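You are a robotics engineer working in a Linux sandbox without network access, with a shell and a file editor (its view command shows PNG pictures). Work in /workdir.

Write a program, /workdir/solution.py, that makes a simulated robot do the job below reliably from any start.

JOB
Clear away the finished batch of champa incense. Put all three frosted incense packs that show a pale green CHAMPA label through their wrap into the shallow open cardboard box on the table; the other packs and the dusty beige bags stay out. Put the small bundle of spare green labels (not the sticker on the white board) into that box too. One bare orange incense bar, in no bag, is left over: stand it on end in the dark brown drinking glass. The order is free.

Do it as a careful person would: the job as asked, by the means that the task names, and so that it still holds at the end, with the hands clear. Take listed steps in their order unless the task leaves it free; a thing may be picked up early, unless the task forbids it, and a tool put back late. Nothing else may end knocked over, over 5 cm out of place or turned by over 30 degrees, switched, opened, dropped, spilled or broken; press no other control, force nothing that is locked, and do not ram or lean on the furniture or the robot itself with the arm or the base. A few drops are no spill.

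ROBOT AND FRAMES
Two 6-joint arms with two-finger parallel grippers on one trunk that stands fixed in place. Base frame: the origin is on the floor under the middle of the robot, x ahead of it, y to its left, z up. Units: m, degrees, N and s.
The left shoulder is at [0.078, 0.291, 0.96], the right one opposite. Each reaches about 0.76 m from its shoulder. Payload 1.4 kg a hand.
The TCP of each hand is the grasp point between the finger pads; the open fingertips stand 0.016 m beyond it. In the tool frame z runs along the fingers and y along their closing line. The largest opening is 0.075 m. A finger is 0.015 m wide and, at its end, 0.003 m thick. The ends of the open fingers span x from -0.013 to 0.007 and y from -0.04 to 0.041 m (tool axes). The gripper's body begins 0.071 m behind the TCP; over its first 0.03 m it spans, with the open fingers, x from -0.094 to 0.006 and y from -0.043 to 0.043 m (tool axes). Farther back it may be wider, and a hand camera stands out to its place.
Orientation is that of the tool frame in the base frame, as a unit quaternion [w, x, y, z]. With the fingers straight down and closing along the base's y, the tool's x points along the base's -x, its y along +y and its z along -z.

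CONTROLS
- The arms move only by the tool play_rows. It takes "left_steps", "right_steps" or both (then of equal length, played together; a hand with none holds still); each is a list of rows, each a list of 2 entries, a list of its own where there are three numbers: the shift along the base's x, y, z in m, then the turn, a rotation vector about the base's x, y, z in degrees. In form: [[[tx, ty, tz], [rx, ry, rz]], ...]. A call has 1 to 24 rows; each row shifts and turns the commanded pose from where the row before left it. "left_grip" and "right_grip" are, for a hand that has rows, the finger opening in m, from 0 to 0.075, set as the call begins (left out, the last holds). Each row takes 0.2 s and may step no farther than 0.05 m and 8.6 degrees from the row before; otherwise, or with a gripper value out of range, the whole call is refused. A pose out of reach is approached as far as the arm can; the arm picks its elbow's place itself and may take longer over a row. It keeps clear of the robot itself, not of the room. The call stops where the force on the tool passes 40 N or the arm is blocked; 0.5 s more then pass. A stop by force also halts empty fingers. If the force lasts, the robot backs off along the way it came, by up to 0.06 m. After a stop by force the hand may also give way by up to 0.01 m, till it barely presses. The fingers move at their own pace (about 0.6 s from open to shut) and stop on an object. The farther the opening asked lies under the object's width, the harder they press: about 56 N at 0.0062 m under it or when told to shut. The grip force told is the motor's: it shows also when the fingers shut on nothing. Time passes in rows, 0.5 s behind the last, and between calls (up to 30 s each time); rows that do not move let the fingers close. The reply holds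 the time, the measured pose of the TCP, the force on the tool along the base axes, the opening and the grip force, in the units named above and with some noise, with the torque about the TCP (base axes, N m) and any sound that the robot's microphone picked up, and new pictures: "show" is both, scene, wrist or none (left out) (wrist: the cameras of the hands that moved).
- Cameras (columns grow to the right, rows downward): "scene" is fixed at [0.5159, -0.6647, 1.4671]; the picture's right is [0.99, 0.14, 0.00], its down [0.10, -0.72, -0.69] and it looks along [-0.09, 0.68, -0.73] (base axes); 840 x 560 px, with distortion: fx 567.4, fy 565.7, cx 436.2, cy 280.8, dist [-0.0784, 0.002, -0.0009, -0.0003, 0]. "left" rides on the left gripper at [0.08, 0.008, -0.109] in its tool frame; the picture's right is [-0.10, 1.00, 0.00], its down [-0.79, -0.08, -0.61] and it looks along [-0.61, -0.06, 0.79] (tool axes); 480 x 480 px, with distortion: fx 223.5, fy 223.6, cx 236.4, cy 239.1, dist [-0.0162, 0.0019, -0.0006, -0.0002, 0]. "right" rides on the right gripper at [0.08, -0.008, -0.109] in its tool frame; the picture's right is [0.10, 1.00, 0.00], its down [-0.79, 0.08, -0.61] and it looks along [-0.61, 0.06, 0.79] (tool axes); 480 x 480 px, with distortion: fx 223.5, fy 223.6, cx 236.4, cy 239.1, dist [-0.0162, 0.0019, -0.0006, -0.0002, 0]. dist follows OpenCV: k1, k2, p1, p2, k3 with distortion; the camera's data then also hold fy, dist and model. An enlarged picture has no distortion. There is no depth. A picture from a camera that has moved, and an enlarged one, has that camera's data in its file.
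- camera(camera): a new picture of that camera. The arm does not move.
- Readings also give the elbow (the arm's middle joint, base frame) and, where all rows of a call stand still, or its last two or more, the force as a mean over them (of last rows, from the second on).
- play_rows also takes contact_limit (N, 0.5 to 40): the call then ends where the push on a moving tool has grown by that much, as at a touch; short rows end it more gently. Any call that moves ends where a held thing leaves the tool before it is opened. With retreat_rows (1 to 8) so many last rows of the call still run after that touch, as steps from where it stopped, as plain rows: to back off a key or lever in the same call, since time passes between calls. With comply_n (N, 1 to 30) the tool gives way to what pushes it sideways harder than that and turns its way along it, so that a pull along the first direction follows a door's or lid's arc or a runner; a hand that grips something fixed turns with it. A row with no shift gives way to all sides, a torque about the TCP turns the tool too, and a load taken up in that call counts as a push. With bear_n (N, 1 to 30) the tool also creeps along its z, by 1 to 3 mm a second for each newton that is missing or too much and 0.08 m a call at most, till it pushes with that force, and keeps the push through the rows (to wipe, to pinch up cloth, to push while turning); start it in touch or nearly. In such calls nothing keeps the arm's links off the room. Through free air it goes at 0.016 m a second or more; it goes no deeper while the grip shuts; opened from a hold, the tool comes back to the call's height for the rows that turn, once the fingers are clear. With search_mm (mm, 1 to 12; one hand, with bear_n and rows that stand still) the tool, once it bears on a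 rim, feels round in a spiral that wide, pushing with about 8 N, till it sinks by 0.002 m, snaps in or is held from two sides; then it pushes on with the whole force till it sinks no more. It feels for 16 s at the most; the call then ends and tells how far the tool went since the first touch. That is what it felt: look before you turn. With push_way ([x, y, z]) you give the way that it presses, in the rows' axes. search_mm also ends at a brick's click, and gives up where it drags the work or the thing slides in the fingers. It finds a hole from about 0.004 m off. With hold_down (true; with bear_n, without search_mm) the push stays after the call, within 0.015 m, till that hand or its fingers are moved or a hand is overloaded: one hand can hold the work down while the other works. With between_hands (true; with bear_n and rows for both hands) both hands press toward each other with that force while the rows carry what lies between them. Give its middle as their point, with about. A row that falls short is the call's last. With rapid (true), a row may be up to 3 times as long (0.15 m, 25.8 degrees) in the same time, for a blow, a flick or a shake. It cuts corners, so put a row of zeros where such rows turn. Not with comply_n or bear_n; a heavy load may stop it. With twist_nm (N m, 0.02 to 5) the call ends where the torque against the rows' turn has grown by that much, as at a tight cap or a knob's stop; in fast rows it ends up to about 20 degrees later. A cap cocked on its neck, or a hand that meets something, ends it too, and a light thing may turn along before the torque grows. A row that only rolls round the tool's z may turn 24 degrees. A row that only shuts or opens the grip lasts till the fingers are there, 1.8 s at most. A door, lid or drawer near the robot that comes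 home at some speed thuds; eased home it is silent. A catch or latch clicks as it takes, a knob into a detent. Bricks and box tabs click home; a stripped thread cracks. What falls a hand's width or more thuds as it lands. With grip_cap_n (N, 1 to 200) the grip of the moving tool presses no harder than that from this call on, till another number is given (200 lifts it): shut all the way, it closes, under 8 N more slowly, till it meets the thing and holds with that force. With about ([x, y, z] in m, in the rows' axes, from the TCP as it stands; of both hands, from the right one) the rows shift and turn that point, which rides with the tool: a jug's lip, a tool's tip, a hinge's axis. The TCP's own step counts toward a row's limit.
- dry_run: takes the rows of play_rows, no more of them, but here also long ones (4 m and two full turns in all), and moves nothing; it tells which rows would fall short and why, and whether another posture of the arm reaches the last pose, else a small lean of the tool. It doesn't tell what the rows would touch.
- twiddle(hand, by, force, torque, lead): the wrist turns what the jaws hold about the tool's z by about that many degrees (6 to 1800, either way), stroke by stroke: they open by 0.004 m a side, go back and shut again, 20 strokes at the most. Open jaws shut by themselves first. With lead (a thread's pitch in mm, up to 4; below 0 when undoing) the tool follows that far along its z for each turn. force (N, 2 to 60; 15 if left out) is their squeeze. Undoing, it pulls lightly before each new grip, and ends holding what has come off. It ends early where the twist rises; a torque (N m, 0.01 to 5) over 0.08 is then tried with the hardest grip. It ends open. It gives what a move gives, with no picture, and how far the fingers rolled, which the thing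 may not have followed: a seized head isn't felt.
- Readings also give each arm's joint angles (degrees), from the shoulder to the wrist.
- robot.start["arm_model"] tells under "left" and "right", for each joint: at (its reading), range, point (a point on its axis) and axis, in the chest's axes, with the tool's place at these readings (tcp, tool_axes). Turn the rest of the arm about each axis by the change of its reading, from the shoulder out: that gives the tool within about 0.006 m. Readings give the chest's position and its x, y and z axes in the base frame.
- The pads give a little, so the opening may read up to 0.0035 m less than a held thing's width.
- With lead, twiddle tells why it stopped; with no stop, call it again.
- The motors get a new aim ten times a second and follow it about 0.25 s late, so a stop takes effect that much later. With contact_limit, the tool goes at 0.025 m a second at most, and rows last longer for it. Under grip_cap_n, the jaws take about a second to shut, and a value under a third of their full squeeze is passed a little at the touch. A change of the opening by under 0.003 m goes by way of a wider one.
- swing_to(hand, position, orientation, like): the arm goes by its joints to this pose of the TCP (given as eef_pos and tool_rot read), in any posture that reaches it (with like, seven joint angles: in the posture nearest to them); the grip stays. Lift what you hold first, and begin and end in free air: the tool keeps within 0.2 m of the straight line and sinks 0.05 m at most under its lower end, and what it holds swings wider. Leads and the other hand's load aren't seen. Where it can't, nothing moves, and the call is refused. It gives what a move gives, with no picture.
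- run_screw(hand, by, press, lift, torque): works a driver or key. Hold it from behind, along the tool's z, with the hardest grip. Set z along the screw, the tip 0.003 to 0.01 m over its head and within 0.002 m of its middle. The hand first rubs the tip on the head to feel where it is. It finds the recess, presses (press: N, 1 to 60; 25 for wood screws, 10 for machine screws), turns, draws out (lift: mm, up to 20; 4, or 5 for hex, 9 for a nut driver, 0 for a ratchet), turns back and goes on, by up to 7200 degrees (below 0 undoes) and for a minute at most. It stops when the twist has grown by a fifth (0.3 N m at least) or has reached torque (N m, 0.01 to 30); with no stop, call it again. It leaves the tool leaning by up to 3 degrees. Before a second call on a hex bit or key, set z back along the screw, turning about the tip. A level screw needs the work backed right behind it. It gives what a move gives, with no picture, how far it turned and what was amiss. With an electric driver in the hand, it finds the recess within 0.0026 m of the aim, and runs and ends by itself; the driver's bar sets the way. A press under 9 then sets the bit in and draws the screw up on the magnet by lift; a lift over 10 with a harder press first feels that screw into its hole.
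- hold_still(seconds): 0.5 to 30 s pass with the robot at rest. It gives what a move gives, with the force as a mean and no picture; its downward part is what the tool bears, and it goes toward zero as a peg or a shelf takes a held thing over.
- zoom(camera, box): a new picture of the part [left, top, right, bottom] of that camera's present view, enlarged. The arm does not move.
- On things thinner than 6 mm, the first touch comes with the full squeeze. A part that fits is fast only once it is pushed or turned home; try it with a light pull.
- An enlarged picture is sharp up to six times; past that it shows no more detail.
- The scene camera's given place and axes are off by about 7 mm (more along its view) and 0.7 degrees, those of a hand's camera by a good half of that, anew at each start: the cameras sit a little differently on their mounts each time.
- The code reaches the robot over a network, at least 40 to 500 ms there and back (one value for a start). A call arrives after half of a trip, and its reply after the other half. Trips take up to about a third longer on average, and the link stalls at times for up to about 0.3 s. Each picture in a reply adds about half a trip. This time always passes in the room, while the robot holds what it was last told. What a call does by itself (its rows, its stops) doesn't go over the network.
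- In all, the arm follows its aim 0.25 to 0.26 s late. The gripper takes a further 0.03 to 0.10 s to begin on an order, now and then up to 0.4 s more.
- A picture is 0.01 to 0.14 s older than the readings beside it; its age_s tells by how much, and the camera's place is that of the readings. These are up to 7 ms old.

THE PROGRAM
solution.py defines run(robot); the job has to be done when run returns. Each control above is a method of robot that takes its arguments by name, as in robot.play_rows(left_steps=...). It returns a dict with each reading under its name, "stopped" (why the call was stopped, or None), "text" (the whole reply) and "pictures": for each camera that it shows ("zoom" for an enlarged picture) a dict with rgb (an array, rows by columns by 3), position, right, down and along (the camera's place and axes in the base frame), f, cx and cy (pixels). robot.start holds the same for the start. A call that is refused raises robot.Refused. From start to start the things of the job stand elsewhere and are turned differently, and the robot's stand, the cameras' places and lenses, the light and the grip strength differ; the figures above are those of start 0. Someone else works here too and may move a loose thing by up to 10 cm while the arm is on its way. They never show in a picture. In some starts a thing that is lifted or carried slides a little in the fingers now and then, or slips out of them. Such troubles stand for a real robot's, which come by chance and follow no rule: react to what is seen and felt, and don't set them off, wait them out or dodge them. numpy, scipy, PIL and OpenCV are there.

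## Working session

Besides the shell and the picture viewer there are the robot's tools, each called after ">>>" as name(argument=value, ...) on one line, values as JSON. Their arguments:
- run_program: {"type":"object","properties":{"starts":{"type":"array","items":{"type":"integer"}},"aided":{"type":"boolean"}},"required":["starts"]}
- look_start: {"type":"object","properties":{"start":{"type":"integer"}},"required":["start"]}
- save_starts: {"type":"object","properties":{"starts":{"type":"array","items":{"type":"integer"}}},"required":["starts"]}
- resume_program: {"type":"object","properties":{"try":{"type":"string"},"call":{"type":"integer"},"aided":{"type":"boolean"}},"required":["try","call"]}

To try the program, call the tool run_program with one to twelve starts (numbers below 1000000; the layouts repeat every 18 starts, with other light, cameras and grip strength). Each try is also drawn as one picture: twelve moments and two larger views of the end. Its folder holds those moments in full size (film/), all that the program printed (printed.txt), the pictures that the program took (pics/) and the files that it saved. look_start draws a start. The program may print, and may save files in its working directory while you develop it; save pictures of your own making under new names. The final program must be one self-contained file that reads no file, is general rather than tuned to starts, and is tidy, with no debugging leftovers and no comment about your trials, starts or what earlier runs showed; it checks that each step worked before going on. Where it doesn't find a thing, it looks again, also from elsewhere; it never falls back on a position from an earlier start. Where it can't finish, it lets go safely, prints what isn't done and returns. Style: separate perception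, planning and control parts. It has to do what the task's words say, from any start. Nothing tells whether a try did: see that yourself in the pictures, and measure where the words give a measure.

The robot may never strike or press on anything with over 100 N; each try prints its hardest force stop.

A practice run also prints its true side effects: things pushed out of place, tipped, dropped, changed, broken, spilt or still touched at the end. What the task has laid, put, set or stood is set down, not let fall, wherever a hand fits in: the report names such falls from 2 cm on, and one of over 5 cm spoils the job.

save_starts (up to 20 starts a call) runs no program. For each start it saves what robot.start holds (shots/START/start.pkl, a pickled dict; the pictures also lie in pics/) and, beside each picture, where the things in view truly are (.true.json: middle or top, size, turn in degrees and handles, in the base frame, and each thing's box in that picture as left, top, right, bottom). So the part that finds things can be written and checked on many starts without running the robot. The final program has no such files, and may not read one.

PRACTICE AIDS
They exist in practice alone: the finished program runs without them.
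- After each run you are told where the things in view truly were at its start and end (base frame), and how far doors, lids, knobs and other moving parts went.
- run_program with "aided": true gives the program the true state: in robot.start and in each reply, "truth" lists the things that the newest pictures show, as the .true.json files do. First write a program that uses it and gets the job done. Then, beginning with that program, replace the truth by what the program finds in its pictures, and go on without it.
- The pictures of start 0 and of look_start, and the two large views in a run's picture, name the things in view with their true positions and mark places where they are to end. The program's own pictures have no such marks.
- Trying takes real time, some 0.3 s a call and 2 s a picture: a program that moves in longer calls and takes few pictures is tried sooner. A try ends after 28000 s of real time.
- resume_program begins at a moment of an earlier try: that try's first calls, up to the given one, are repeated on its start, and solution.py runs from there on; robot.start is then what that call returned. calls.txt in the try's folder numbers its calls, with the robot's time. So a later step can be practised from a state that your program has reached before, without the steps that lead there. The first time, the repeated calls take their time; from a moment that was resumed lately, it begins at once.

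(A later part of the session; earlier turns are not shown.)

```bash
cd /workdir; cat src/00_head.py src/10_geometry.py src/40_planning.py
```

```text
"""Clear away a batch of champa incense.

The three CHAMPA packs and the bundle of spare labels go into the cardboard box, and the bare
bar is stood on end in the glass.  The file has five parts: geometry, perception, planning,
control and the job itself.  Lengths are in metres and angles in radians unless a name says
otherwise; all poses are in the robot's base frame.
"""
import contextlib
import copy
import itertools
from dataclasses import dataclass, field, replace

import cv2
import numpy as np
from scipy import ndimage
from scipy.optimize import least_squares
from scipy.spatial.transform import Rotation

cv2.setNumThreads(1)

# ======================================================================================
# Geometry: the robot's build and the sizes of the things
# ======================================================================================

DEG = np.pi / 180
UP = np.array([0.0, 0.0, 1.0])
HANDS = ("left", "right")
CAMERAS = ("scene",) + HANDS
SIDE = {"left": 1, "right": -1}

TABLE_Z = 0.75
STAND_EDGE, STAND_SIDE, STAND_TOP = 0.15, 0.44, 0.85     # the beam that the arms stand on
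WORK_AREA = (0.14, 0.86, -0.50, 0.44)        # x0, x1, y0, y1: what the arms can get at

MAX_OPENING = 0.075
LEAST_GRIP = 0.007                           # fingers that read less hold nothing
FINGER_TIP = 0.016                           # how far the fingertips stand beyond the TCP
# A finger's cross-sections in the tool frame: z, x from, x to, thickness.
FINGER_SECTIONS = np.array([(0.016, -0.006, 0.004, 0.002), (0.0, -0.013, 0.006, 0.006),
                            (-0.02, -0.032, 0.007, 0.012), (-0.04, -0.06, 0.007, 0.019),
                            (-0.055, -0.094, 0.007, 0.024), (-0.075, -0.094, 0.007, 0.024)])
HAND_CAMERA = np.array([0.088, 0.0, -0.119])
SHOULDER = np.array([0.06, 0.3, 0.96])       # the left arm's first axis; the right is opposite
SHOULDER_OFFSET = 0.02
UPPER_ARM = 0.264
FOREARM = (0.245, 0.06)
WRIST_LINK = 0.074
WRIST_IN_TOOL = np.array([-0.044, 0.0, -0.1662])


def unit(angle):
    """The level unit vector(s) at this heading."""
    return np.stack([np.cos(angle), np.sin(angle)], -1)


def at_height(places, z):
    places = np.asarray(places, float)[..., :2]
    return np.concatenate([places, np.broadcast_to(z, places.shape[:-1])[..., None]], -1)


def wrap(angle, period=2 * np.pi):
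    return (angle + period / 2) % period - period / 2


def turn(vector):
    """Rotation matrix of a rotation vector."""
    return Rotation.from_rotvec(vector).as_matrix()


def turn_between(first, second):
    """The rotation vector, in base axes, that takes one orientation to another."""
    return Rotation.from_matrix(second @ first.T).as_rotvec()


def tool_axes(heading, pitch=0.0, roll=0.0):
    """A tool that points down with its camera behind it, leaning ahead and then to the left."""
    angles = np.stack(np.broadcast_arrays(heading, -np.asarray(pitch, float), roll), -1)
    matrices = Rotation.from_euler("ZYX", angles.reshape(-1, 3)).as_matrix()
    return (matrices * [-1, 1, -1]).reshape(angles.shape[:-1] + (3, 3))


def read_pose(reply, hand):
    w, x, y, z = reply[hand + "_tool_rot"]
    return np.array(reply[hand + "_eef_pos"], float), Rotation.from_quat([x, y, z, w]).as_matrix()


def between(first, second, count):
    return np.linspace(np.asarray(first, float), np.asarray(second, float), count)


def dot(first, second):
    return (first * second).sum(-1)


def arm_joints(hand, position, axes):
    """The six joint angles for the tool pose(s), elbow up; NaN where out of reach."""
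    side, x, z = SIDE[hand], axes[..., 0], axes[..., 2]
    wrist = position + axes @ WRIST_IN_TOOL - SHOULDER * [1, side, 1]
    swing = np.arctan2(wrist[..., 1], wrist[..., 0])
    out, across = at_height(unit(swing), 0), at_height(unit(swing + np.pi / 2), 0)
    slope = np.arctan2(z[..., 2], dot(z, out))
    far = dot(wrist, out) - WRIST_LINK * np.cos(slope) - SHOULDER_OFFSET
    high = wrist[..., 2] - WRIST_LINK * np.sin(slope)
    span = np.hypot(far, high)
    with np.errstate(invalid="ignore"):
        upper = np.arctan2(high, far) + np.arccos(
            (UPPER_ARM ** 2 + span ** 2 - np.hypot(*FOREARM) ** 2) / (2 * UPPER_ARM * span))
    fore = (np.arctan2(high - UPPER_ARM * np.sin(upper), far - UPPER_ARM * np.cos(upper))
            - np.arctan2(*FOREARM[::-1]))
    under = np.sin(slope)[..., None] * out - np.cos(slope)[..., None] * UP
    roll = np.arctan2(dot(np.cross(under, x), z), dot(under, x))
    yaw = np.arcsin(np.clip(dot(z, across), -1, 1))
    return np.stack([-side * swing, np.pi / 2 - upper, upper - fore, wrap(fore - slope),
                     np.pi / 2 + side * yaw, -side * roll], -1)


def arm_pose(hand, joints):
    """The tool's position and axes at the joint angles."""
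    side = SIDE[hand]
    swing, lift, bend, pitch, yaw, roll = np.moveaxis(np.asarray(joints)[..., None], -2, 0)
    out, across = (at_height(unit(a - side * swing[..., 0]), 0) for a in (0, np.pi / 2))

    def sloping(angle):
        return np.cos(angle) * out + np.sin(angle) * UP

    fore = np.pi / 2 - lift - bend
    link, under = sloping(fore - pitch), sloping(fore - pitch - np.pi / 2)
    wrist = (SHOULDER * [1, side, 1] + SHOULDER_OFFSET * out + UPPER_ARM * sloping(np.pi / 2 - lift)
             + FOREARM[0] * sloping(fore) + FOREARM[1] * sloping(fore + np.pi / 2) + WRIST_LINK * link)
    z = np.sin(yaw) * link - side * np.cos(yaw) * across
    sideways = np.sin(yaw) * across + side * np.cos(yaw) * link
    x = np.cos(roll) * under - side * np.sin(roll) * sideways
    y = np.cos(roll) * sideways + side * np.sin(roll) * under
    axes = np.stack([x, y, z], -1)
    return wrist - axes @ WRIST_IN_TOOL, axes


def finger_rings(opening, side):
    """The corners of one finger's cross-sections in the tool frame."""
    inner = side * opening / 2
    return np.array([[(a, inner, z), (b, inner, z), (b, inner + side * t, z), (a, inner + side * t, z)]
                     for z, a, b, t in FINGER_SECTIONS])


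def arm_spheres(reply, hand):
    """Spheres (x, y, z, radius) that enclose an arm and its hand as they now stand."""
    position, axes = read_pose(reply, hand)
    shoulder = SHOULDER * [1, SIDE[hand], 1]
    elbow = np.array(reply[hand + "_elbow"])
    reach = reply[hand + "_grip_width"] / 2
    in_tool = [(-0.044, 0, -0.24, 0.07), (-0.044, 0, -0.166, 0.1), (-0.044, 0, -0.1, 0.078),
               (0.03, 0, -0.122, 0.026), (0.06, 0, -0.122, 0.026), (*HAND_CAMERA, 0.032)]
    for side in (-1, 1):
        in_tool += [(-0.002, side * (reach + 0.003), 0.004, 0.016),
                    (-0.013, side * (reach + 0.006), -0.02, 0.026),
                    (-0.016, side * (reach + 0.011), -0.052, 0.032),
                    (-0.066, side * (reach + 0.011), -0.062, 0.036)]
    spheres = np.array(in_tool)
    spheres[:, :3] = position + spheres[:, :3] @ axes.T
    links = np.vstack([between(shoulder, elbow, 6), between(elbow, spheres[0, :3], 7)])
    return np.vstack([spheres, np.c_[links, np.full(len(links), 0.075)]])


# ======================================================================================
# Planning: clearances, grasps, goals and routes
# ======================================================================================

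@dataclass(frozen=True)
class Action:
    """A push, or a carry to the thing's goal ("put") or to a handier place ("shift").

    Poses are (position, axes).  `grasp` is the tool's pose in the frame of the thing, whose
    origin is the middle of its underside; `goal` is that frame's pose at the end.
    """
    kind: str
    thing: Thing
    hand: str
    grasp: tuple
    width: float                             # of the thing between the fingers
    opening: float
    goal: tuple
    cost: float
    hover: float                             # how high over the thing the hand comes and leaves


JOINT_LIMITS = np.array([(-100, 110), (-50, 105), (36, 155), (-82, 83), (20, 160), (-112, 112)]).T * DEG
JOINT_COMFORT = np.array([(-70, 80), (-30, 85), (52, 130), (-68, 72), (45, 135), (-90, 90)]).T * DEG
POSTS = ((0.0, 0.0, 0.06), (0.06, 0.3, 0.07), (0.06, -0.3, 0.07))      # the trunk and the arms' feet
HOVER = {"table": 0.07, "box": 0.10, "glass": 0.175}                   # heights of the straight moves
RELEASE_SLACK = 0.005
PUSH_OPENING = 0.008
WORST_COST = 14.0


def compose(outer, inner):
    """A pose given in the frame of another one, in the base frame."""
    return outer[0] + (outer[1] @ inner[0][..., None])[..., 0], outer[1] @ inner[1]


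def raised(pose, height):
    return pose[0] + np.asarray(height)[..., None] * UP, pose[1]


def pick_out(poses, index):
    return poses[0][index], poses[1][index]


def table_of(*values):
    """Every combination of the values, as one array for each."""
    return np.array(list(itertools.product(*values)), float).T


def outline(size):
    """Points round and along the underside of a block, in its own frame."""
    along = np.linspace(-0.5, 0.5, int(size[0] / 0.02) + 2) * size[0]
    return np.array([(x, y, 0.0) for x in along for y in (-size[1] / 2, 0, size[1] / 2)])


def hand_shape():
    """Spheres on a shut hand: x, y, z, radius, and the side of the finger that each rides on."""
    spheres = []
    for side, z in itertools.product((-1, 1), (0.016, 0.008, 0.0, -0.01, -0.02, -0.04, -0.055)):
        low, high, thickness = (np.interp(-z, -FINGER_SECTIONS[:, 0], FINGER_SECTIONS[:, k]) for k in (1, 2, 3))
        for x in np.linspace(low, high, int((high - low) / 0.03) + 2):
            spheres += [(x, side * y, z, 0.0, side) for y in ((0.0, thickness) if z >= 0 else (thickness,))]
    spheres += [(x, y, -0.085, 0.012, 0) for x in (-0.086, -0.058, -0.03, -0.002) for y in (-0.04, 0, 0.04)]
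    spheres += [(-0.044, 0, -0.12, 0.035, 0), (-0.044, 0, -0.166, 0.07, 0), (-0.044, 0, -0.24, 0.055, 0),
                (0.03, 0, -0.122, 0.014, 0), (0.058, 0, -0.122, 0.014, 0), (*HAND_CAMERA, 0.024, 0)]
    return np.array(spheres)


HAND_SHAPE = hand_shape()


def hand_points(pose, opening):
    local = HAND_SHAPE[:, :3] + np.asarray(opening)[..., None, None] / 2 * HAND_SHAPE[:, 4:] * [0, 1, 0]
    return pose[0][..., None, :] + local @ np.swapaxes(pose[1], -1, -2)


def held_points(action):
    """The outline of a held thing in the tool frame."""
    return (outline(action.thing.size) - action.grasp[0]) @ action.grasp[1]


def joint_cost(joints):
    """Nothing in comfort, one for each joint at its limit, and no end beyond it or out of reach."""
    strain = np.maximum(((joints[..., None, :] - JOINT_COMFORT) / (JOINT_LIMITS - JOINT_COMFORT)).max(-2), 0)
    return np.where((strain <= 1).all(-1), (strain ** 2).sum(-1), np.inf)


class Room:
    """The things on the table as layers: each a raster of distances, a height and a wanted gap."""

    GRID = Grid.over((-0.08, 0.9, -0.6, 0.6), 0.002)
    FLAT, CLUTTER, BOWLS, BOX, GLASS, POSTS, EDGE, BOXED, TABLE, STAND = range(10)
    WANTED = np.array([0.007, 0.007, 0.025, 0.025, 0.045, 0.03, 0.008, 0.02, 0.025, 0.043], np.float32)
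    COSTLY = np.array([0.001, 0.001, 0.011, 0.013, 0.025, 0.015, 0.002, 0.008, 0.011, 0.032], np.float32)
    MOST = np.array([5, 4] + [np.inf] * 4 + [4] + [np.inf] * 3, np.float32)
    TAPE_REACH = 0.014                       # bits of clear, sticky tape hang on the table's edge

    def __init__(self, scene, without=None, picking=False):
        places = self.GRID.places()
        flat = [thing for thing in scene.loose if thing is not without]
        flat += scene.boxed if picking else []

        def nearest(things):
            return np.min([thing.outside(places) for thing in things if thing] + [np.ones(self.GRID.shape)], 0)

        def top(things, least):
            return max([thing.top for thing in things if thing] + [TABLE_Z + least])

        taken = scene.clutter.taken_at(places)
        clutter = (ndimage.distance_transform_edt(~taken) - ndimage.distance_transform_edt(taken)) * self.GRID.step
        filled = all(thing.kind != "bar" for thing in scene.loose)
        posts = np.min([np.linalg.norm(places - post[:2], axis=-1) - post[2] for post in POSTS], 0)
        layers = [(nearest(flat), top(flat, 0.014)), (clutter, TABLE_Z + 0.022),
                  (nearest(scene.bowls), top(scene.bowls, 0) + 0.002),
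                  (np.abs(nearest([scene.box]) + BOX_WALL / 2) - BOX_WALL / 2, top([scene.box], 0)),
                  (nearest([scene.glass]) - 0.012 * filled, top([scene.glass], 0.175 * filled)),
                  (posts, SHOULDER[2] + 0.04),
                  (np.abs(places[..., 0] - scene.edge) - self.TAPE_REACH, TABLE_Z + 0.012),
                  (nearest(scene.boxed), top(scene.boxed, 0)), (-np.ones(self.GRID.shape), TABLE_Z),
                  (np.maximum(places[..., 0] - STAND_EDGE, np.abs(places[..., 1]) - STAND_SIDE), STAND_TOP)]
        self.distances = np.dstack([distance for distance, _ in layers]).astype(np.float32)
        self.tops = np.array([height for _, height in layers], np.float32)

    def gaps(self, points):
        """The distance of each point from each layer."""
        cells = np.clip(np.rint(self.GRID.cell(points)).astype(int), 0, np.array(self.GRID.shape) - 1)
        beside = self.distances[cells[..., 0], cells[..., 1]]
        above = points[..., 2:].astype(np.float32) - self.tops
        return np.where((beside > 0) & (above > 0), np.hypot(beside, above), np.maximum(beside, above))

    def price(self, gaps):
        """The cost of the least gaps to the layers: nothing where wanted, one where costly."""
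        lack = np.maximum(self.WANTED - gaps, 0) / (self.WANTED - self.COSTLY)
        return np.minimum(lack ** 3, self.MOST).sum(-1)

    def hand_gaps(self, pose, opening, touching):
        """A hand's least gaps; if `touching`, its fingers may meet the table and what is boxed."""
        gaps = self.gaps(hand_points(pose, opening)) - HAND_SHAPE[:, 3:4].astype(np.float32)
        if touching:
            gaps[..., HAND_SHAPE[:, 4] != 0, self.BOXED:self.STAND] = 1
        return gaps.min(-2)


def finger_poses(places, heading, pitch, roll=0.0):
    """Tool poses whose fingertips stand on the table at the places of a thing's frame."""
    axes = tool_axes(heading, pitch, roll)
    tips = np.array([(x, 0, z) for z, *ends, _ in FINGER_SECTIONS[:2] for x in ends])
    position = at_height(places, 0) - axes @ [-0.002, 0, 0.009]
    position[:, 2] = -(axes[:, 2] @ tips.T).min(1)
    return position, axes


@dataclass(frozen=True)
class Grasps:
    """Ways to pinch a thing: the tool's poses in its frame, the widths pinched, and their costs."""
    poses: tuple
    widths: np.ndarray
    costs: np.ndarray

    # For each kind the distances from its middle with their costs, and degrees of (skew, side lean).
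    OFFSETS = {"pack": {0.0: 0.0, 0.012: 0.1, 0.024: 0.4, 0.034: 1.0}, "bundle": {0.0: 0.0, 0.007: 0.5},
               "bar": {0.0: 0.0, 0.03: 0.05, 0.058: 0.1, 0.064: 0.3, 0.07: 1.0}}
    SLANTS = {"pack": ((0, 7),), "bundle": ((9, 0), (18, 0)), "bar": ((0, 11), (0, 20))}

    @classmethod
    def of(cls, thing, plain=False):
        offsets = cls.OFFSETS[thing.kind]
        slants = [(0, 0)] + [(s * a, s * b) for a, b in cls.SLANTS[thing.kind] for s in (-1, 1) if not plain]
        offset, quarter, pitch, slant = table_of(
            sorted({*offsets, *(-o for o in offsets)}), range(0, 4, 1 if thing.kind == "bundle" else 2),
            np.arange(-21, 52, 3 if thing.kind == "bundle" and not plain else 6), range(len(slants)))
        skew, roll = np.array(slants)[slant.astype(int)].T * DEG
        heading = quarter * np.pi / 2
        costs = np.array([offsets[abs(o)] for o in offset]) + (pitch / 55) ** 2 + (skew / 0.3) ** 2 + np.abs(roll)
        widths = np.where(quarter % 2, *thing.size[:2]) + 0.016 * np.abs(skew)
        return cls(finger_poses(offset[:, None] * unit(heading), heading + skew, pitch * DEG, roll), widths, costs)

    def some(self, index):
        return Grasps(pick_out(self.poses, index), self.widths[index], self.costs[index])


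def level_poses(places, headings, foot):
    return at_height(places, foot), turn(headings[:, None] * UP)


def outlines(poses, size):
    return poses[0][:, None] + outline(size) @ np.swapaxes(poses[1], -1, -2)


def box_goals(scene, room, thing):
    """Poses in the box and their costs: clear of the walls, and beside the others if it can be."""
    box, long = scene.box, thing.kind == "pack"
    along, across, angle = table_of(np.linspace(-1, 1, 3) * (0.014 if long else 0.06),
                                    np.linspace(-1, 1, 7) * 0.046, np.arange(0, 360, 10 if long else 15) * DEG)
    poses = level_poses(box.centre + np.c_[along, across] @ box.axes, box.heading + angle, BOX_FLOOR)
    points = outlines(poses, thing.size)
    walls = np.where(np.arange(len(room.tops)) == room.BOX, -box.outside(points).max(1, keepdims=True) - BOX_WALL, 1)
    lane = 0.046 if len(scene.boxed) < 2 else 0.0
    cost = room.price(walls) + long * (np.abs(wrap(angle, np.pi)) + 12 * np.abs(np.abs(across) - lane))
    crowded = np.zeros(len(cost))
    for other in scene.boxed + [other for other in scene.loose if other is not thing]:
        gap = other.outside(points).min(1)
        crowded = np.maximum(crowded, np.clip((0.012 - gap) / 0.012, 0, 1))
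        poses[0][:, 2] = np.maximum(poses[0][:, 2], (gap < 0.002) * other.top)
    cost += 0.8 * crowded + 20 * (poses[0][:, 2] - BOX_FLOOR)
    keep = np.argsort(cost)[:300]
    return pick_out(poses, keep), cost[keep]


def glass_goals(scene, bar):
    """Poses of the bar on end in the glass, better where the hand does not hide it."""
    heading, end, lean = table_of(np.arange(0, 360, 8) * DEG, (-1, 1), np.array([-4, 0, 4, 8]) * DEG)
    ahead = at_height(unit(heading), 0)
    up = np.cos(lean)[:, None] * UP + np.sin(lean)[:, None] * ahead
    back = np.sin(lean)[:, None] * UP - np.cos(lean)[:, None] * ahead
    length = end[:, None] * up
    foot = at_height(scene.glass.centre, GLASS_FLOOR) - 0.04 * lean[:, None] * ahead
    middle = foot + bar.size[0] / 2 * up - bar.size[2] / 2 * back
    sight = scene.viewpoint[:2] - scene.glass.centre
    behind = np.clip(-unit(heading) @ sight / np.linalg.norm(sight) - 0.5, 0, 0.35) / 0.35
    return (middle, np.stack([length, np.cross(back, length), back], -1)), (lean / 0.14) ** 2 + behind


def rests_safely(scene, centres, ends):
    """Whether a thing with these middles and outlines is well on the table and off the robot."""
    return (centres[..., 0] > scene.edge + 0.035) & (ends[..., 0].min(-1) > STAND_EDGE + 0.015)


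def table_goals(scene, room, thing, count=360):
    """Free places on the table, in the scene camera's sight, where a thing may be laid down."""
    random = np.random.default_rng(0)
    places = random.uniform((scene.edge + 0.04, -0.35), (0.62, 0.36), (12000, 2))
    poses = level_poses(places, random.uniform(0, 2 * np.pi, len(places)), TABLE_Z)
    points = outlines(poses, thing.size)
    gaps = room.gaps(points).min(1) - 0.014
    gaps[:, room.BOXED:] = 1
    cost = room.price(gaps)
    free = (cost < 1.5) & rests_safely(scene, places, points) & (scene.box.outside(places) > 0)
    keep = np.flatnonzero(free)[:count]
    return pick_out(poses, keep), cost[keep] + 2 * scene.out_of_sight(points[keep, ::4]).mean(1)


class Planner:
    """Chooses the next action.

    `offsets` tell for each arm how its joints differ from their readings, and `setbacks` are the
    hands and tool poses at which something has gone wrong.
    """

    ORDER = {"bar": 0.0, "pack": 2.5, "bundle": 6.0}
    DETOUR, SETBACK = 1.2, 1.0

    def __init__(self, scene, offsets, setbacks):
        self.scene, self.offsets, self.setbacks = scene, offsets, setbacks

    def next_action(self):
        options = [action for thing in self.scene.loose for action in self._options(thing)
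                   if action.cost < WORST_COST]
        return min(options, default=None, key=lambda action: action.cost + self._rank(action.thing))

    def new_goal(self, action, kinds):
        """Where to go with a thing that is already held: the best goal for these kinds of carry."""
        room = Room(self.scene, action.thing)
        held = Grasps(pick_out(action.grasp, None), np.array([action.width]), np.zeros(1))
        for kind in kinds:
            goals, cost, hover = (self._final_goals if kind == "put" else self._table_goals)(room, action.thing)
            cost = cost + self._laying(room, action.hand, goals, held, hover)[:, 0]
            if (cost < WORST_COST).any():
                return replace(action, kind=kind, goal=pick_out(goals, cost.argmin()), cost=cost.min())
        return None

    def lookout(self, place):
        """A hand and its pose for looking down on a place of the table."""
        room = Room(self.scene)
        z, short, heading, pitch = table_of((0.96, 1.0), (0.0, 0.05, 0.1, 0.2), np.arange(-90, 91, 15) * DEG,
                                            np.arange(-10, 31, 10) * DEG)
        poses = (at_height(place - (short + 0.2 * np.tan(pitch))[:, None] * unit(heading), z),
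                 tool_axes(heading, pitch))
        costs = np.array([self._standing(room, hand, poses, MAX_OPENING, 0.0) for hand in HANDS])
        costs += 10 * short + 5 * (z - 0.96) + pitch ** 2 + 0.1 * heading ** 2
        hand, best = np.unravel_index(costs.argmin(), costs.shape)
        return HANDS[hand], pick_out(poses, best)

    def _rank(self, thing):
        """What was dropped may lie on other things and goes first; once it has been missed, it goes last."""
        if thing.fallen:
            return 10.0 if self.scene.misses else -4.0
        return self.ORDER[thing.kind]

    def _options(self, thing):
        room, plain = Room(self.scene, thing), Grasps.of(thing, plain=True)
        around = Room(self.scene, thing, picking=True) if thing.foot > TABLE_Z else room
        picks = {hand: self._good_picks(around, hand, thing) for hand in HANDS}

        def carries(kind, goals, goal_costs, hover):
            for hand, (grasps, openings) in picks.items():
                costs = self._laying(room, hand, goals, grasps, hover) + goal_costs[:, None]
                if np.isfinite(costs).any():
                    goal, grasp = np.unravel_index(costs.argmin(), costs.shape)
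                    yield Action(kind, thing, hand, pick_out(grasps.poses, grasp), float(grasps.widths[grasp]),
                                 float(openings[grasp]), pick_out(goals, goal), float(costs.min()),
                                 self._hover(thing))

        goals, goal_costs, hover = self._final_goals(room, thing)
        options = list(carries("put", goals, goal_costs, hover))
        puts = {hand: (self._laying(room, hand, goals, plain, hover) + goal_costs[:, None]).min(0) for hand in HANDS}
        least = min(costs.min() for costs in puts.values())
        if any(action.cost < least + self.DETOUR for action in options):
            return options
        spots, spot_costs, hover = self._table_goals(room, thing)
        onward = np.min([(self._laying(room, hand, spots, replace(plain, costs=puts[hand]), hover)).min(1)
                         for hand in HANDS], 0)
        options += carries("shift", spots, spot_costs + onward + self.DETOUR, hover)
        if thing.kind == "pack" and thing.foot == TABLE_Z:
            options += self._pushes(room, thing, least + 2 * self.DETOUR)
        return options

    def _hover(self, thing):
        return HOVER["box" if self.scene.box.outside(thing.spine()).min() < 0 else "table"]

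    def _final_goals(self, room, thing):
        if thing.kind == "bar":
            return (*glass_goals(self.scene, thing), HOVER["glass"])
        return (*box_goals(self.scene, room, thing), HOVER["box"])

    def _table_goals(self, room, thing):
        return (*table_goals(self.scene, room, thing), HOVER["table"])

    def _standing(self, room, hand, poses, opening, hover):
        """The cost of coming straight down into each of the tool poses."""
        cost = np.maximum(*(joint_cost(arm_joints(hand, *raised(poses, height)) - self.offsets[hand])
                            for height in (0.0, hover)))
        for position, axes in (pose for which, pose in self.setbacks if which == hand):
            apart = ((poses[0] - position) ** 2).sum(-1) / 0.04 ** 2 + ((poses[1] - axes) ** 2).sum((-1, -2)) / 0.5
            cost = cost + self.SETBACK * np.exp(-apart)
        opening = np.broadcast_to(opening, cost.shape)
        reached = np.argwhere(np.isfinite(cost))
        for first in range(0, len(reached), 1000):
            some = tuple(reached[first:first + 1000].T)
            cost[some] += room.price(room.hand_gaps(pick_out(poses, some), opening[some], touching=True))
        return cost

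    def _picking(self, room, hand, thing, grasps):
        """For each grasp its cost where the thing lies, and the opening to come down with."""
        poses = compose(thing.frame, grasps.poses)
        openings = np.minimum(grasps.widths + 2 * np.array([[0.016], [0.011], [0.008], [0.005]]), MAX_OPENING)
        costs = np.array([self._standing(room, hand, poses, opening, self._hover(thing)) for opening in openings])
        upper_tip = (openings + grasps.widths) / 2 * poses[1][:, 2, 1]
        costs += grasps.costs + (0.01 / (openings - grasps.widths)) ** 3 + (upper_tip / 0.005) ** 2
        return costs.min(0), openings[costs.argmin(0), np.arange(len(grasps.widths))]

    def _good_picks(self, room, hand, thing):
        """The grasps worth a closer look, with their openings."""
        grasps = Grasps.of(thing)
        costs, openings = self._picking(room, hand, thing, grasps)
        good = np.argsort(costs)[:min(250, (costs < min(costs.min() + 2.5, WORST_COST)).sum())]
        return replace(grasps, costs=costs).some(good), openings[good]

    def _laying(self, room, hand, goals, grasps, hover):
        """The cost of each goal (rows) with each grasp (columns)."""
        poses = compose(pick_out(goals, np.s_[:, None]), grasps.poses)
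        return self._standing(room, hand, poses, grasps.widths + 2 * RELEASE_SLACK, hover) + grasps.costs

    def _pushes(self, room, pack, onward):
        """Ways to slide a pack lengthwise out from between its neighbours."""
        whole, plain = Room(self.scene), Grasps.of(pack, plain=True)
        touching = sum(other is not pack and other.outside(pack.spine()).min() < pack.size[1] / 2 + 0.012
                       for other in self.scene.loose)
        options = []
        for way, distance in itertools.product((-1, 1), (0.08, 0.1, 0.12, 0.14)):
            moved = replace(pack, centre=pack.centre + way * distance * pack.axes[0])
            if not rests_safely(self.scene, moved.centre, moved.corners()):
                continue
            swept = replace(moved, size=(pack.size[0], pack.size[1] - 0.026, 0))
            lane = room.gaps(outlines(pick_out(swept.frame, None), swept.size)[0]).min(0)
            lane[room.EDGE:] = 1
            later = min(self._picking(room, hand, moved, plain)[0].min() for hand in HANDS)
            shared = onward + room.price(lane) + later + 3 * distance - 0.5 * touching
            gap, quarter, pitch = table_of((0.018, 0.026), range(0, 4, 1 if pack.fallen else 2), np.arange(0, 41, 5))
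            fingers = finger_poses(np.outer(pack.size[0] / 2 + gap, (-way, 0)), quarter * np.pi / 2, pitch * DEG)
            start = compose(pack.frame, fingers)
            travel = way * (distance + gap - 0.004)[:, None] * at_height(pack.axes[0], 0)
            for hand in HANDS:
                cost = shared + (pitch / 55) ** 2 + np.max([self._standing(
                    whole if share == 0 else room, hand, (start[0] + share * travel, start[1]), PUSH_OPENING,
                    HOVER["table"]) for share in (0, 0.33, 0.67, 1)], 0)
                best = cost.argmin()
                end = replace(pack, centre=pack.centre + travel[best, :2])
                options.append(Action("push", pack, hand, pick_out(fingers, best), 0.0, PUSH_OPENING,
                                      end.frame, float(cost[best]), HOVER["table"]))
        return options


def straight(hand, first, second, count=12):
    """The joint angles along a straight line from one tool pose to another."""
    shares = np.linspace(0, 1, count + 1)[:, None]
    return arm_joints(hand, first[0] + shares * (second[0] - first[0]),
                      turn(shares * turn_between(first[1], second[1])) @ first[1])


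def find_route(room, hand, start, goal, offsets, opening, held=None):
    """A short path of joint angles that keeps the hand, and what it holds, well clear of things."""
    random = np.random.default_rng(0)
    shares = np.linspace(0, 1, 40)[:, None]
    bezier = np.hstack([(1 - shares) ** 3, 3 * shares * (1 - shares) ** 2, 3 * shares ** 2 * (1 - shares), shares ** 3])
    margin = 0.018 * np.minimum(1, 8 * np.minimum(shares, 1 - shares))
    best = between(start, goal, 4)
    for spread in (16 * DEG, 10 * DEG, 5 * DEG, 3 * DEG):
        noise = random.normal(0, spread, (80, 4, 6)) * random.random((80, 1, 1))
        noise += random.normal(0, spread, (80, 4, 1)) * [0, -1, 0, 1, 0, 0]
        noise[0] = noise[:, 0] = noise[:, 3] = 0
        paths = bezier @ (best + noise)
        position, axes = arm_pose(hand, paths)
        gaps = room.hand_gaps((position, axes), opening, touching=False)
        if held is not None:
            load = room.gaps(position[..., None, :] + held @ np.swapaxes(axes, -1, -2)).min(-2)
            load[..., room.STAND] += 0.025
            gaps = np.minimum(gaps, load)
        gaps[..., :room.BOWLS] -= 0.012
        risk = room.price(gaps - margin) + np.minimum(joint_cost(paths - offsets), 20)
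        length = np.linalg.norm(np.diff(paths, axis=1), axis=-1).sum(1)
        best = best + noise[np.argmin(4 * risk.mean(1) + 0.5 * risk.max(1) + 0.5 * length)]
    return bezier @ best
```

```bash
cd /workdir; cat dev/ed.py dev/build.py dev/log.py; ls runs | tail -30; sed -n 1,80p src/30_things.py
```

```text
def sub(f,a,b,c=1):
    f='/workdir/src/'+f; s=open(f).read(); assert a in s,(f,a); open(f,'w').write(s.replace(a,b,c))
def cut(f,a,b,new=''):
    f='/workdir/src/'+f; s=open(f).read(); i=s.index(a); j=s.index(b,i) if b else len(s); open(f,'w').write(s[:i]+new+s[j:])
G,V,T,S,P,C,J='10_geometry.py 20_views.py 30_things.py 35_survey.py 40_planning.py 50_control.py 60_job.py'.split()
import glob,sys
src=''.join(open(f).read() for f in sorted(glob.glob('/workdir/src/[0-9]*.py'))).rstrip()+'\n'
open('/workdir/dev/sol.py','w').write(src)
if len(sys.argv)>1:
    open('/workdir/solution.py','w').write(src+''.join('\n\n'+open('/workdir/dev/'+a).read() for a in sys.argv[1:] if a!='final'))
import pickle as _pk, time as _tm, traceback as _tb, sys as _sys
np.set_printoptions(precision=0, suppress=True, linewidth=200)
_F = open('trace.txt', 'w')
def _say(*a): print(*a, file=_F, flush=True)
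def _lean(r): return {**r, 'pictures': {c: {k: v for k, v in p.items() if k != 'rgb'} for c, p in r.get('pictures', {}).items()}}
class _Rec:
    def __init__(s, r):
        s.r = r; s.start = r.start; s.Refused = r.Refused; s.n = 0; s.f = open('log.pkl', 'wb'); _pk.dump(('start', {}, _lean(r.start)), s.f); s.t0 = _tm.time(); s.truth = r.start.get('truth'); s.last = r.start
    def __getattr__(s, name):
        def call(**k):
            t = _tm.time(); rep = getattr(s.r, name)(**k); s.n += 1; _pk.dump((name, k, _lean(rep)), s.f); s.f.flush()
            if name == 'play_rows':
                s.last = rep; h = 'left' if 'left_steps' in k else 'right'
                _say(f'   #{s.n} {h} rows {len(k[h+"_steps"])} wall {_tm.time()-t:.0f}/{_tm.time()-s.t0:.0f} t {rep["clock"]} p', np.array(rep[h+'_eef_pos'])*1000, 'F', np.array(rep[h+'_force']), 'w', rep[h+'_grip_width'], (rep['stopped'] or '')[:90], 'SHORT' if any('out of reach' in x for x in rep) else '')
            return rep
        return call
def _th(t): return 'None' if t is None else f'{t.kind} {t.centre*1000} {np.degrees(t.heading):.0f} s{t.score:.2f}' + (f' z{t.foot*1000:.0f} tilt {np.degrees(t.tilt):.0f}' if t.foot != TABLE_Z else '') + ' F' * t.fallen
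def _spy(owner, name, show):
    f = getattr(owner, name) if owner else globals()[name]
    def g(*a, **k):
        r = f(*a, **k); _say(name, show(r, *a)); return r
    setattr(owner, name, g) if owner else globals().__setitem__(name, g)
def _act(a):
    if a is None: return 'None'
    p, R = compose(a.thing.frame, a.grasp); q, S = compose(a.goal, a.grasp)
    return f"==== {a.kind} {_th(a.thing)} {a.hand} pitch {np.degrees(np.arcsin(-R[2,0])):.0f} at {p*1000} open {a.opening*1000:.0f} to {q*1000} cost {a.cost:.1f}"
_spy(Planner, 'next_action', lambda r, *a: _act(r))
_spy(Planner, 'new_goal', lambda r, *a: _act(r))
_spy(Eyes, 'survey', lambda r, e, *a: ' | '.join(map(_th, e.scene.things())))
_spy(Eyes, 'calibrate', lambda r, e, *a: f'edge {e.scene.edge:.3f} ' + str([np.degrees(e.errors[h]).round(1).tolist() for h in HANDS]))
_loc = Registration.locate
def _locate(s, sc, v):
    e = v.error; r = _loc(s, sc, v); _say(f'locate n {r} shift {(arm_pose(v.camera, v.joints+v.error)[0]-arm_pose(v.camera, v.joints+e)[0])*1000} own {np.degrees(v.error-e).round(1).tolist()}'); return r
Registration.locate = _locate
_spy(None, 'find_fallen', lambda r, v, *a: f'{v.camera} {_th(r)}')
_spy(Eyes, 'confirm', lambda r, e, t, c, w, u: _th(r) + ' | wrist: ' + _th(refit(c, t, 0.03)) + f' like {likeness(t.view, c, t, 0.006):.2f} {likeness(t.view, w, t):.2f}')
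_spy(Planner, 'lookout', lambda r, p, pl: f'{pl*1000} {r[0]} {r[1][0]*1000}')
_spy(Job, 'note', lambda r, j, t: f'!!!! {t}')
_spy(Eyes, 'find_holders', lambda r, e, vs: f'{_th(e.scene.box)} {_th(e.scene.glass)}')
_spy(Body, 'touch_down', lambda r, b, h, p, *a: f'height {r*1000:.1f} off {(b.pose(h)[0]-p[0])*1000}')
_spy(None, 'find_bar_foot', lambda r, v, f, t: f'{r[0]*1000} s{r[1]:.2f} expected foot {f*1000} top {t*1000}')
_spy(None, 'bar_in_glass', lambda r, *a: f'{r:.2f}')
_spy(None, 'covers_box_floor', lambda r, *a: r)
_run, _work = run, Job.work
def _w(job):
    try: _work(job)
    except Exception: _say(_tb.format_exc()); raise
Job.work = _w
def run(robot): _run(_Rec(robot))
012_start72
012_start73
012_start74
012_start76
012_start77
012_start79
013_start80
013_start81
013_start82
013_start83
013_start84
013_start85
013_start86
013_start87
013_start88
013_start89
013_start90
013_start91
014_start100
014_start101
014_start102
014_start103
014_start92
014_start93
014_start94
014_start95
014_start96
014_start97
014_start98
014_start99
# ======================================================================================
# Perception: finding the things
# ======================================================================================

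@dataclass(frozen=True, eq=False)
class Thing:
    """A block or an upright round thing on a level surface; `heading` is that of its length."""
    kind: str
    centre: np.ndarray
    heading: float
    size: tuple                              # length, width, height
    score: float = 1.0
    foot: float = TABLE_Z
    view: View = None                        # the picture that it was found in
    tilt: float = 0.0                        # how steeply it rises along its heading, if it leans on something
    fallen: bool = False                     # whether it was found by its outline alone, after a slip

    @property
    def axes(self):
        return np.array([unit(self.heading), unit(self.heading + np.pi / 2)])

    @property
    def frame(self):
        """The pose of its own frame, whose origin is the middle of its underside."""
        return at_height(self.centre, self.foot), turn(self.heading * UP) @ turn([0, -self.tilt, 0])

    @property
    def top(self):
        return self.foot + self.size[2] + self.size[0] / 2 * abs(np.sin(self.tilt))

    def local(self, places):
        return (np.asarray(places)[..., :2] - self.centre) @ self.axes.T

    def outside(self, places):
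        """How far places lie outside its outline (below zero: inside)."""
        if self.kind in ROUND:
            return np.linalg.norm(self.local(places), axis=-1) - self.size[0] / 2
        excess = np.abs(self.local(places)) - np.array(self.size[:2]) / 2
        return np.linalg.norm(np.maximum(excess, 0), axis=-1) + np.minimum(excess.max(-1), 0)

    def spine(self, count=9):
        return self.centre + np.outer(np.linspace(-0.5, 0.5, count) * self.size[0], self.axes[0])

    def corners(self):
        return self.centre + CORNERS * np.array(self.size[:2]) / 2 @ self.axes


CORNERS = np.array([(1, 1), (1, -1), (-1, -1), (-1, 1)])
SIZES = {"pack": (0.183, 0.038, 0.014), "bar": (0.17, 0.014, 0.011), "bundle": (0.048, 0.034, 0.011),
         "box": (0.26, 0.22, 0.07), "glass": (0.075, 0.075, 0.125), "bowl": (0.094, 0.094, 0.041)}
ROUND = ("glass", "bowl")
BOX_WALL = 0.005
BOX_FLOOR = TABLE_Z + 0.004
GLASS_FLOOR = TABLE_Z + 0.004


class Strips:
    """Means of a feature over rectangles that lie at a fixed offset from every cell of a raster."""

    def __init__(self, features, seen, source, grid, reach):
        corner = source.cell(grid.place((0, 0)))
        self.warp = np.c_[(source.axes @ grid.axes.T)[::-1, ::-1], corner[::-1]]
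        self.features, self.grid, self.pad = features, grid, int(reach / grid.step) + 2
        self.shape = tuple(n - 2 * self.pad for n in grid.shape)
        self.turned = {"seen": (self._turn(seen) > 0.99).astype(np.float32)}
        self.means = {}

    def mean(self, name, along, across):
        """NaN where less than half of the rectangle is seen."""
        (i, rows), (j, columns) = (self._span(*sorted(limits)) for limits in (along, across))
        if (name, rows, columns) not in self.means:
            if name not in self.turned:
                self.turned[name] = self._turn(self.features[name]) * self.turned["seen"]
            share, total = (cv2.blur(self.turned[n], (columns, rows), anchor=(0, 0)) for n in ("seen", name))
            self.means[name, rows, columns] = total / np.where(share > 0.5, share, np.float32("nan"))
        return self.means[name, rows, columns][i:i + self.shape[0], j:j + self.shape[1]]

    def _turn(self, values):
        return cv2.warpAffine(values.astype(np.float32), self.warp, self.grid.shape[::-1],
                              flags=cv2.INTER_LINEAR | cv2.WARP_INVERSE_MAP)
```

```bash
cd /workdir; for s in 94 100; do echo == $s; grep -n -B14 -A6 "passed\|40 N\|force on" runs/014_start$s/trace.txt | cut -c1-220 | tail -40; done
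```

```text
== 94
131-   #87 left rows 15 wall 42/1528 t 235.4 p [ 334. -123.  883.] F [-4.  6. -1.] w 0.0417  
132-find_holders box [ 359. -159.] 86 s0.68 glass [547. -68.] 0 s0.54
133-locate n 12 shift [-2.  2. -3.] own [0.0, 0.3, 0.0, 0.6, -0.3, -0.6]
134-   #88 left rows 2 wall 8/1538 t 237.6 p [ 336. -126.  874.] F [ 1. -0.  1.] w 0.0417  
135:   #89 left rows 12 wall 72/1611 t 242.8 p [ 338. -127.  787.] F [ 1. -1.  0.] w 0.0417 stopped in row 11 (left hand): the force on the tool changed by as much as was asked; the  
136:   #90 left rows 5 wall 27/1638 t 245.3 p [ 339. -127.  787.] F [ 0. -1.  1.] w 0.0417 stopped in row 5 (left hand): the force on the tool changed by as much as was asked; the c 
137-touch_down height 3.6 off [-0. -1.  4.]
138-   #91 left rows 1 wall 1/1639 t 246.3 p [ 340. -127.  787.] F [-4.  5.  0.] w 0.0539  
139-   #92 left rows 4 wall 18/1657 t 247.7 p [ 341. -124.  888.] F [-5.  6. -3.] w 0.0539  
140-   #93 left rows 17 wall 48/1705 t 252.2 p [241. 436. 996.] F [3. 2. 0.] w 0.0539  
141-find_holders box [ 359. -159.] 86 s0.87 glass [546. -68.] 0 s0.55
142-covers_box_floor 0.9072240557389072
143-find_holders box [ 359. -159.] 86 s0.87 glass [546. -68.] 0 s0.55
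144-survey box [ 359. -159.] 86 s0.87 | glass [546. -68.] 0 s0.55 | bowl [ 333. -422.] 0 s0.85 | bowl [564. 281.] 0 s0.66 | bundle [593. 181.] -15 s0.88
145-next_action ==== put bundle [593. 181.] -15 s0.88 left pitch 21 at [588. 182. 766.] open 50 to [394. -96. 784.] cost 2.6
146-   #94 left rows 14 wall 49/1757 t 258.5 p [582. 178. 835.] F [-14.   3.  -1.] w 0.0498  
147-locate n 74 shift [-3. -4. -2.] own [0.5, 0.4, -0.3, 0.6, 0.2, 0.5]
148-find_holders box [ 359. -159.] 86 s0.86 glass [547. -68.] 0 s0.55
149-   #95 left rows 3 wall 11/1769 t 260.7 p [588. 178. 800.] F [ 1. -0.  1.] w 0.0498  
150-confirm bundle [597. 181.] -10 s0.88 | wrist: bundle [597. 181.] -8 s0.66 like 0.74 0.96
151-   #96 left rows 2 wall 7/1776 t 261.9 p [587. 179. 790.] F [-5.  2.  1.] w 0.0498  
152:   #97 left rows 4 wall 10/1786 t 263.1 p [589. 180. 783.] F [ 2. -1. -0.] w 0.0498 stopped in row 2 (left hand): the force on the tool changed by as much as was asked; the c 
153-   #98 left rows 4 wall 20/1806 t 265.1 p [593. 179. 766.] F [-2.  0.  4.] w 0.0498  
154-touch_down height 1.9 off [ 5. -0.  2.]
155-   #99 left rows 1 wall 2/1808 t 266.1 p [594. 178. 767.] F [ 1. -0.  3.] w 0.0329  
156-   #100 left rows 4 wall 12/1820 t 267.5 p [595. 179. 836.] F [ 4. -1. -1.] w 0.0329  
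157-   #101 left rows 12 wall 35/1855 t 270.9 p [390. -92. 889.] F [-4.  5. -1.] w 0.0329  
158-find_holders box [ 359. -159.] 86 s0.78 glass [547. -68.] 0 s0.54
159-locate n 20 shift [-2. -6. -6.] own [0.7, 0.8, -0.1, -1.0, 0.7, 1.7]
160-   #102 left rows 2 wall 5/1861 t 273.1 p [390. -88. 878.] F [ 7. -9.  1.] w 0.0329  
161:   #103 left rows 12 wall 8/1869 t 274.2 p [388. -88. 873.] F [-1.  1. -1.] w 0.0329 stopped in row 1 (left hand): the force on the tool changed by as much as was asked; the c 
162-   #104 left rows 12 wall 73/1942 t 279.8 p [391. -96. 787.] F [-2.  2. 11.] w 0.0329  
163-touch_down height 0.0 off [ 3. -6.  0.]
164:   #105 left rows 1 wall 2/1943 t 280.9 p [ 396. -100.  774.] F [ 1. -2.  0.] w 0.045 stopped in row 1 (left hand): the force on the tool passed its limit at 40 N (the readings 
165-   #106 left rows 4 wall 14/1957 t 282.2 p [394. -98. 874.] F [ 2. -1. -1.] w 0.045  
166-   #107 left rows 17 wall 47/2005 t 286.7 p [240. 438. 996.] F [3. 1. 1.] w 0.045  
167-find_holders box [ 359. -159.] 86 s0.87 glass [547. -68.] 0 s0.55
168-covers_box_floor 0.8137566137566138
169-find_holders box [ 359. -159.] 86 s0.88 glass [547. -68.] 0 s0.55
170-survey box [ 359. -159.] 86 s0.88 | glass [547. -68.] 0 s0.55 | bowl [ 333. -423.] 0 s0.85 | bowl [565. 281.] 0 s0.68
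== 100
148-find_holders box [ 323. -125.] 11 s0.71 glass [554. -67.] 0 s0.69
149-locate n 144 shift [-5.  2. -3.] own [0.5, -0.1, 1.1, 0.1, 0.2, 0.2]
150-   #94 left rows 2 wall 8/1660 t 262.3 p [ 335. -113.  892.] F [-1.  2.  1.] w 0.0418  
151:   #95 left rows 12 wall 10/1670 t 263.6 p [ 335. -112.  882.] F [-2.  3. -2.] w 0.0418 stopped in row 2 (left hand): the force on the tool changed by as much as was asked; the c 
152-   #96 left rows 12 wall 83/1753 t 269.4 p [ 342. -123.  792.] F [-2.  2. 11.] w 0.0418  
153-touch_down height -8.4 off [ 3. -7. -8.]
154-   #97 left rows 1 wall 2/1755 t 270.5 p [ 346. -126.  792.] F [-4.  4.  8.] w 0.0537  
155-   #98 left rows 5 wall 16/1770 t 272.1 p [ 344. -120.  899.] F [-2.  8. -2.] w 0.0535  
156-   #99 left rows 23 wall 61/1831 t 277.8 p [ 242.  448. 1014.] F [2. 1. 2.] w 0.0535  
157-find_holders box [ 323. -125.] 11 s0.79 glass [554. -67.] 0 s0.69
158-covers_box_floor 0.8170033162496232
159-find_holders box [ 323. -126.] 11 s0.79 glass [554. -67.] 0 s0.69
160-survey box [ 323. -126.] 11 s0.79 | glass [554. -67.] 0 s0.69 | bowl [ 323. -434.] 0 s0.89 | bowl [558. 279.] 0 s0.83 | bundle [596. 192.] -19 s0.56
161-next_action ==== put bundle [596. 192.] -19 s0.56 left pitch 24 at [599. 193. 766.] open 71 to [ 275. -183.  784.] cost 3.2
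162-   #100 left rows 14 wall 37/1872 t 284.2 p [605. 198. 857.] F [-1. -0.  0.] w 0.0708  
163-locate n 27 shift [ 3. -4.  2.] own [0.6, -0.1, 0.0, -0.8, 0.7, -0.1]
164-find_holders box [ 323. -126.] 11 s0.80 glass [554. -67.] 0 s0.69
165-   #101 left rows 4 wall 12/1885 t 286.8 p [605. 200. 818.] F [-3. -0.  1.] w 0.0708  
166-confirm bundle [600. 190.] -19 s0.56 | wrist: bundle [600. 190.] -19 s0.82 like 0.87 -1.00
167-   #102 left rows 2 wall 5/1890 t 288.1 p [608. 199. 814.] F [-8.  1. -1.] w 0.0708  
168:   #103 left rows 5 wall 9/1899 t 289.4 p [608. 198. 810.] F [-2.  1. -0.] w 0.0708 stopped in row 2 (left hand): the force on the tool changed by as much as was asked; the c 
169-   #104 left rows 5 wall 34/1933 t 292.3 p [607. 198. 769.] F [-4.  0.  4.] w 0.0708  
170-touch_down height -8.6 off [ 0. -1. -9.]
171-   #105 left rows 1 wall 2/1935 t 294.0 p [607. 198. 768.] F [-3.  0.  3.] w 0.0329  
172-   #106 left rows 4 wall 13/1948 t 295.6 p [604. 198. 846.] F [ 7. -1. -1.] w 0.0329  
173-   #107 left rows 14 wall 38/1986 t 299.4 p [ 279. -182.  901.] F [-3.  6. -1.] w 0.0329  
174-find_holders box [ 323. -126.] 11 s0.66 glass [553. -67.] 0 s0.69
175-locate n 62 shift [-4.  3. -1.] own [0.3, 0.2, -0.2, 1.2, 0.2, 0.2]
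176-   #108 left rows 2 wall 6/1993 t 301.6 p [ 284. -185.  895.] F [ 1. -2.  1.] w 0.0329  
177:   #109 left rows 12 wall 10/2003 t 302.9 p [ 287. -184.  892.] F [-2.  4. -1.] w 0.0329 stopped in row 2 (left hand): the force on the tool changed by as much as was asked; the c 
178:   #110 left rows 13 wall 73/2076 t 309.4 p [ 291. -196.  807.] F [ 3. -5.  2.] w 0.033 stopped in row 13 (left hand): the force on the tool changed by as much as was asked; the  
179-   #111 left rows 6 wall 38/2114 t 312.4 p [ 294. -205.  805.] F [-2.  3. 14.] w 0.033  
180-touch_down height 6.7 off [  7. -17.   7.]
181:   #112 left rows 1 wall 4/2117 t 313.8 p [ 293. -203.  778.] F [ 1. -0.  0.] w 0.0448 stopped in row 1 (left hand): the force on the tool passed its limit at 40 N (the readings 
182-   #113 left rows 4 wall 11/2128 t 315.2 p [ 290. -196.  879.] F [-0.  2. -2.] w 0.0448  
183-   #114 left rows 20 wall 53/2181 t 320.4 p [ 240.  446. 1012.] F [2. 2. 2.] w 0.0448  
184-find_holders box [ 323. -126.] 11 s0.77 glass [554. -67.] 0 s0.68
185-covers_box_floor 0.726984126984127
186-find_holders box [ 323. -126.] 11 s0.77 glass [554. -67.] 0 s0.68
187-survey box [ 323. -126.] 11 s0.77 | glass [554. -67.] 0 s0.68 | bowl [ 323. -434.] 0 s0.89 | bowl [558. 279.] 0 s0.83
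```

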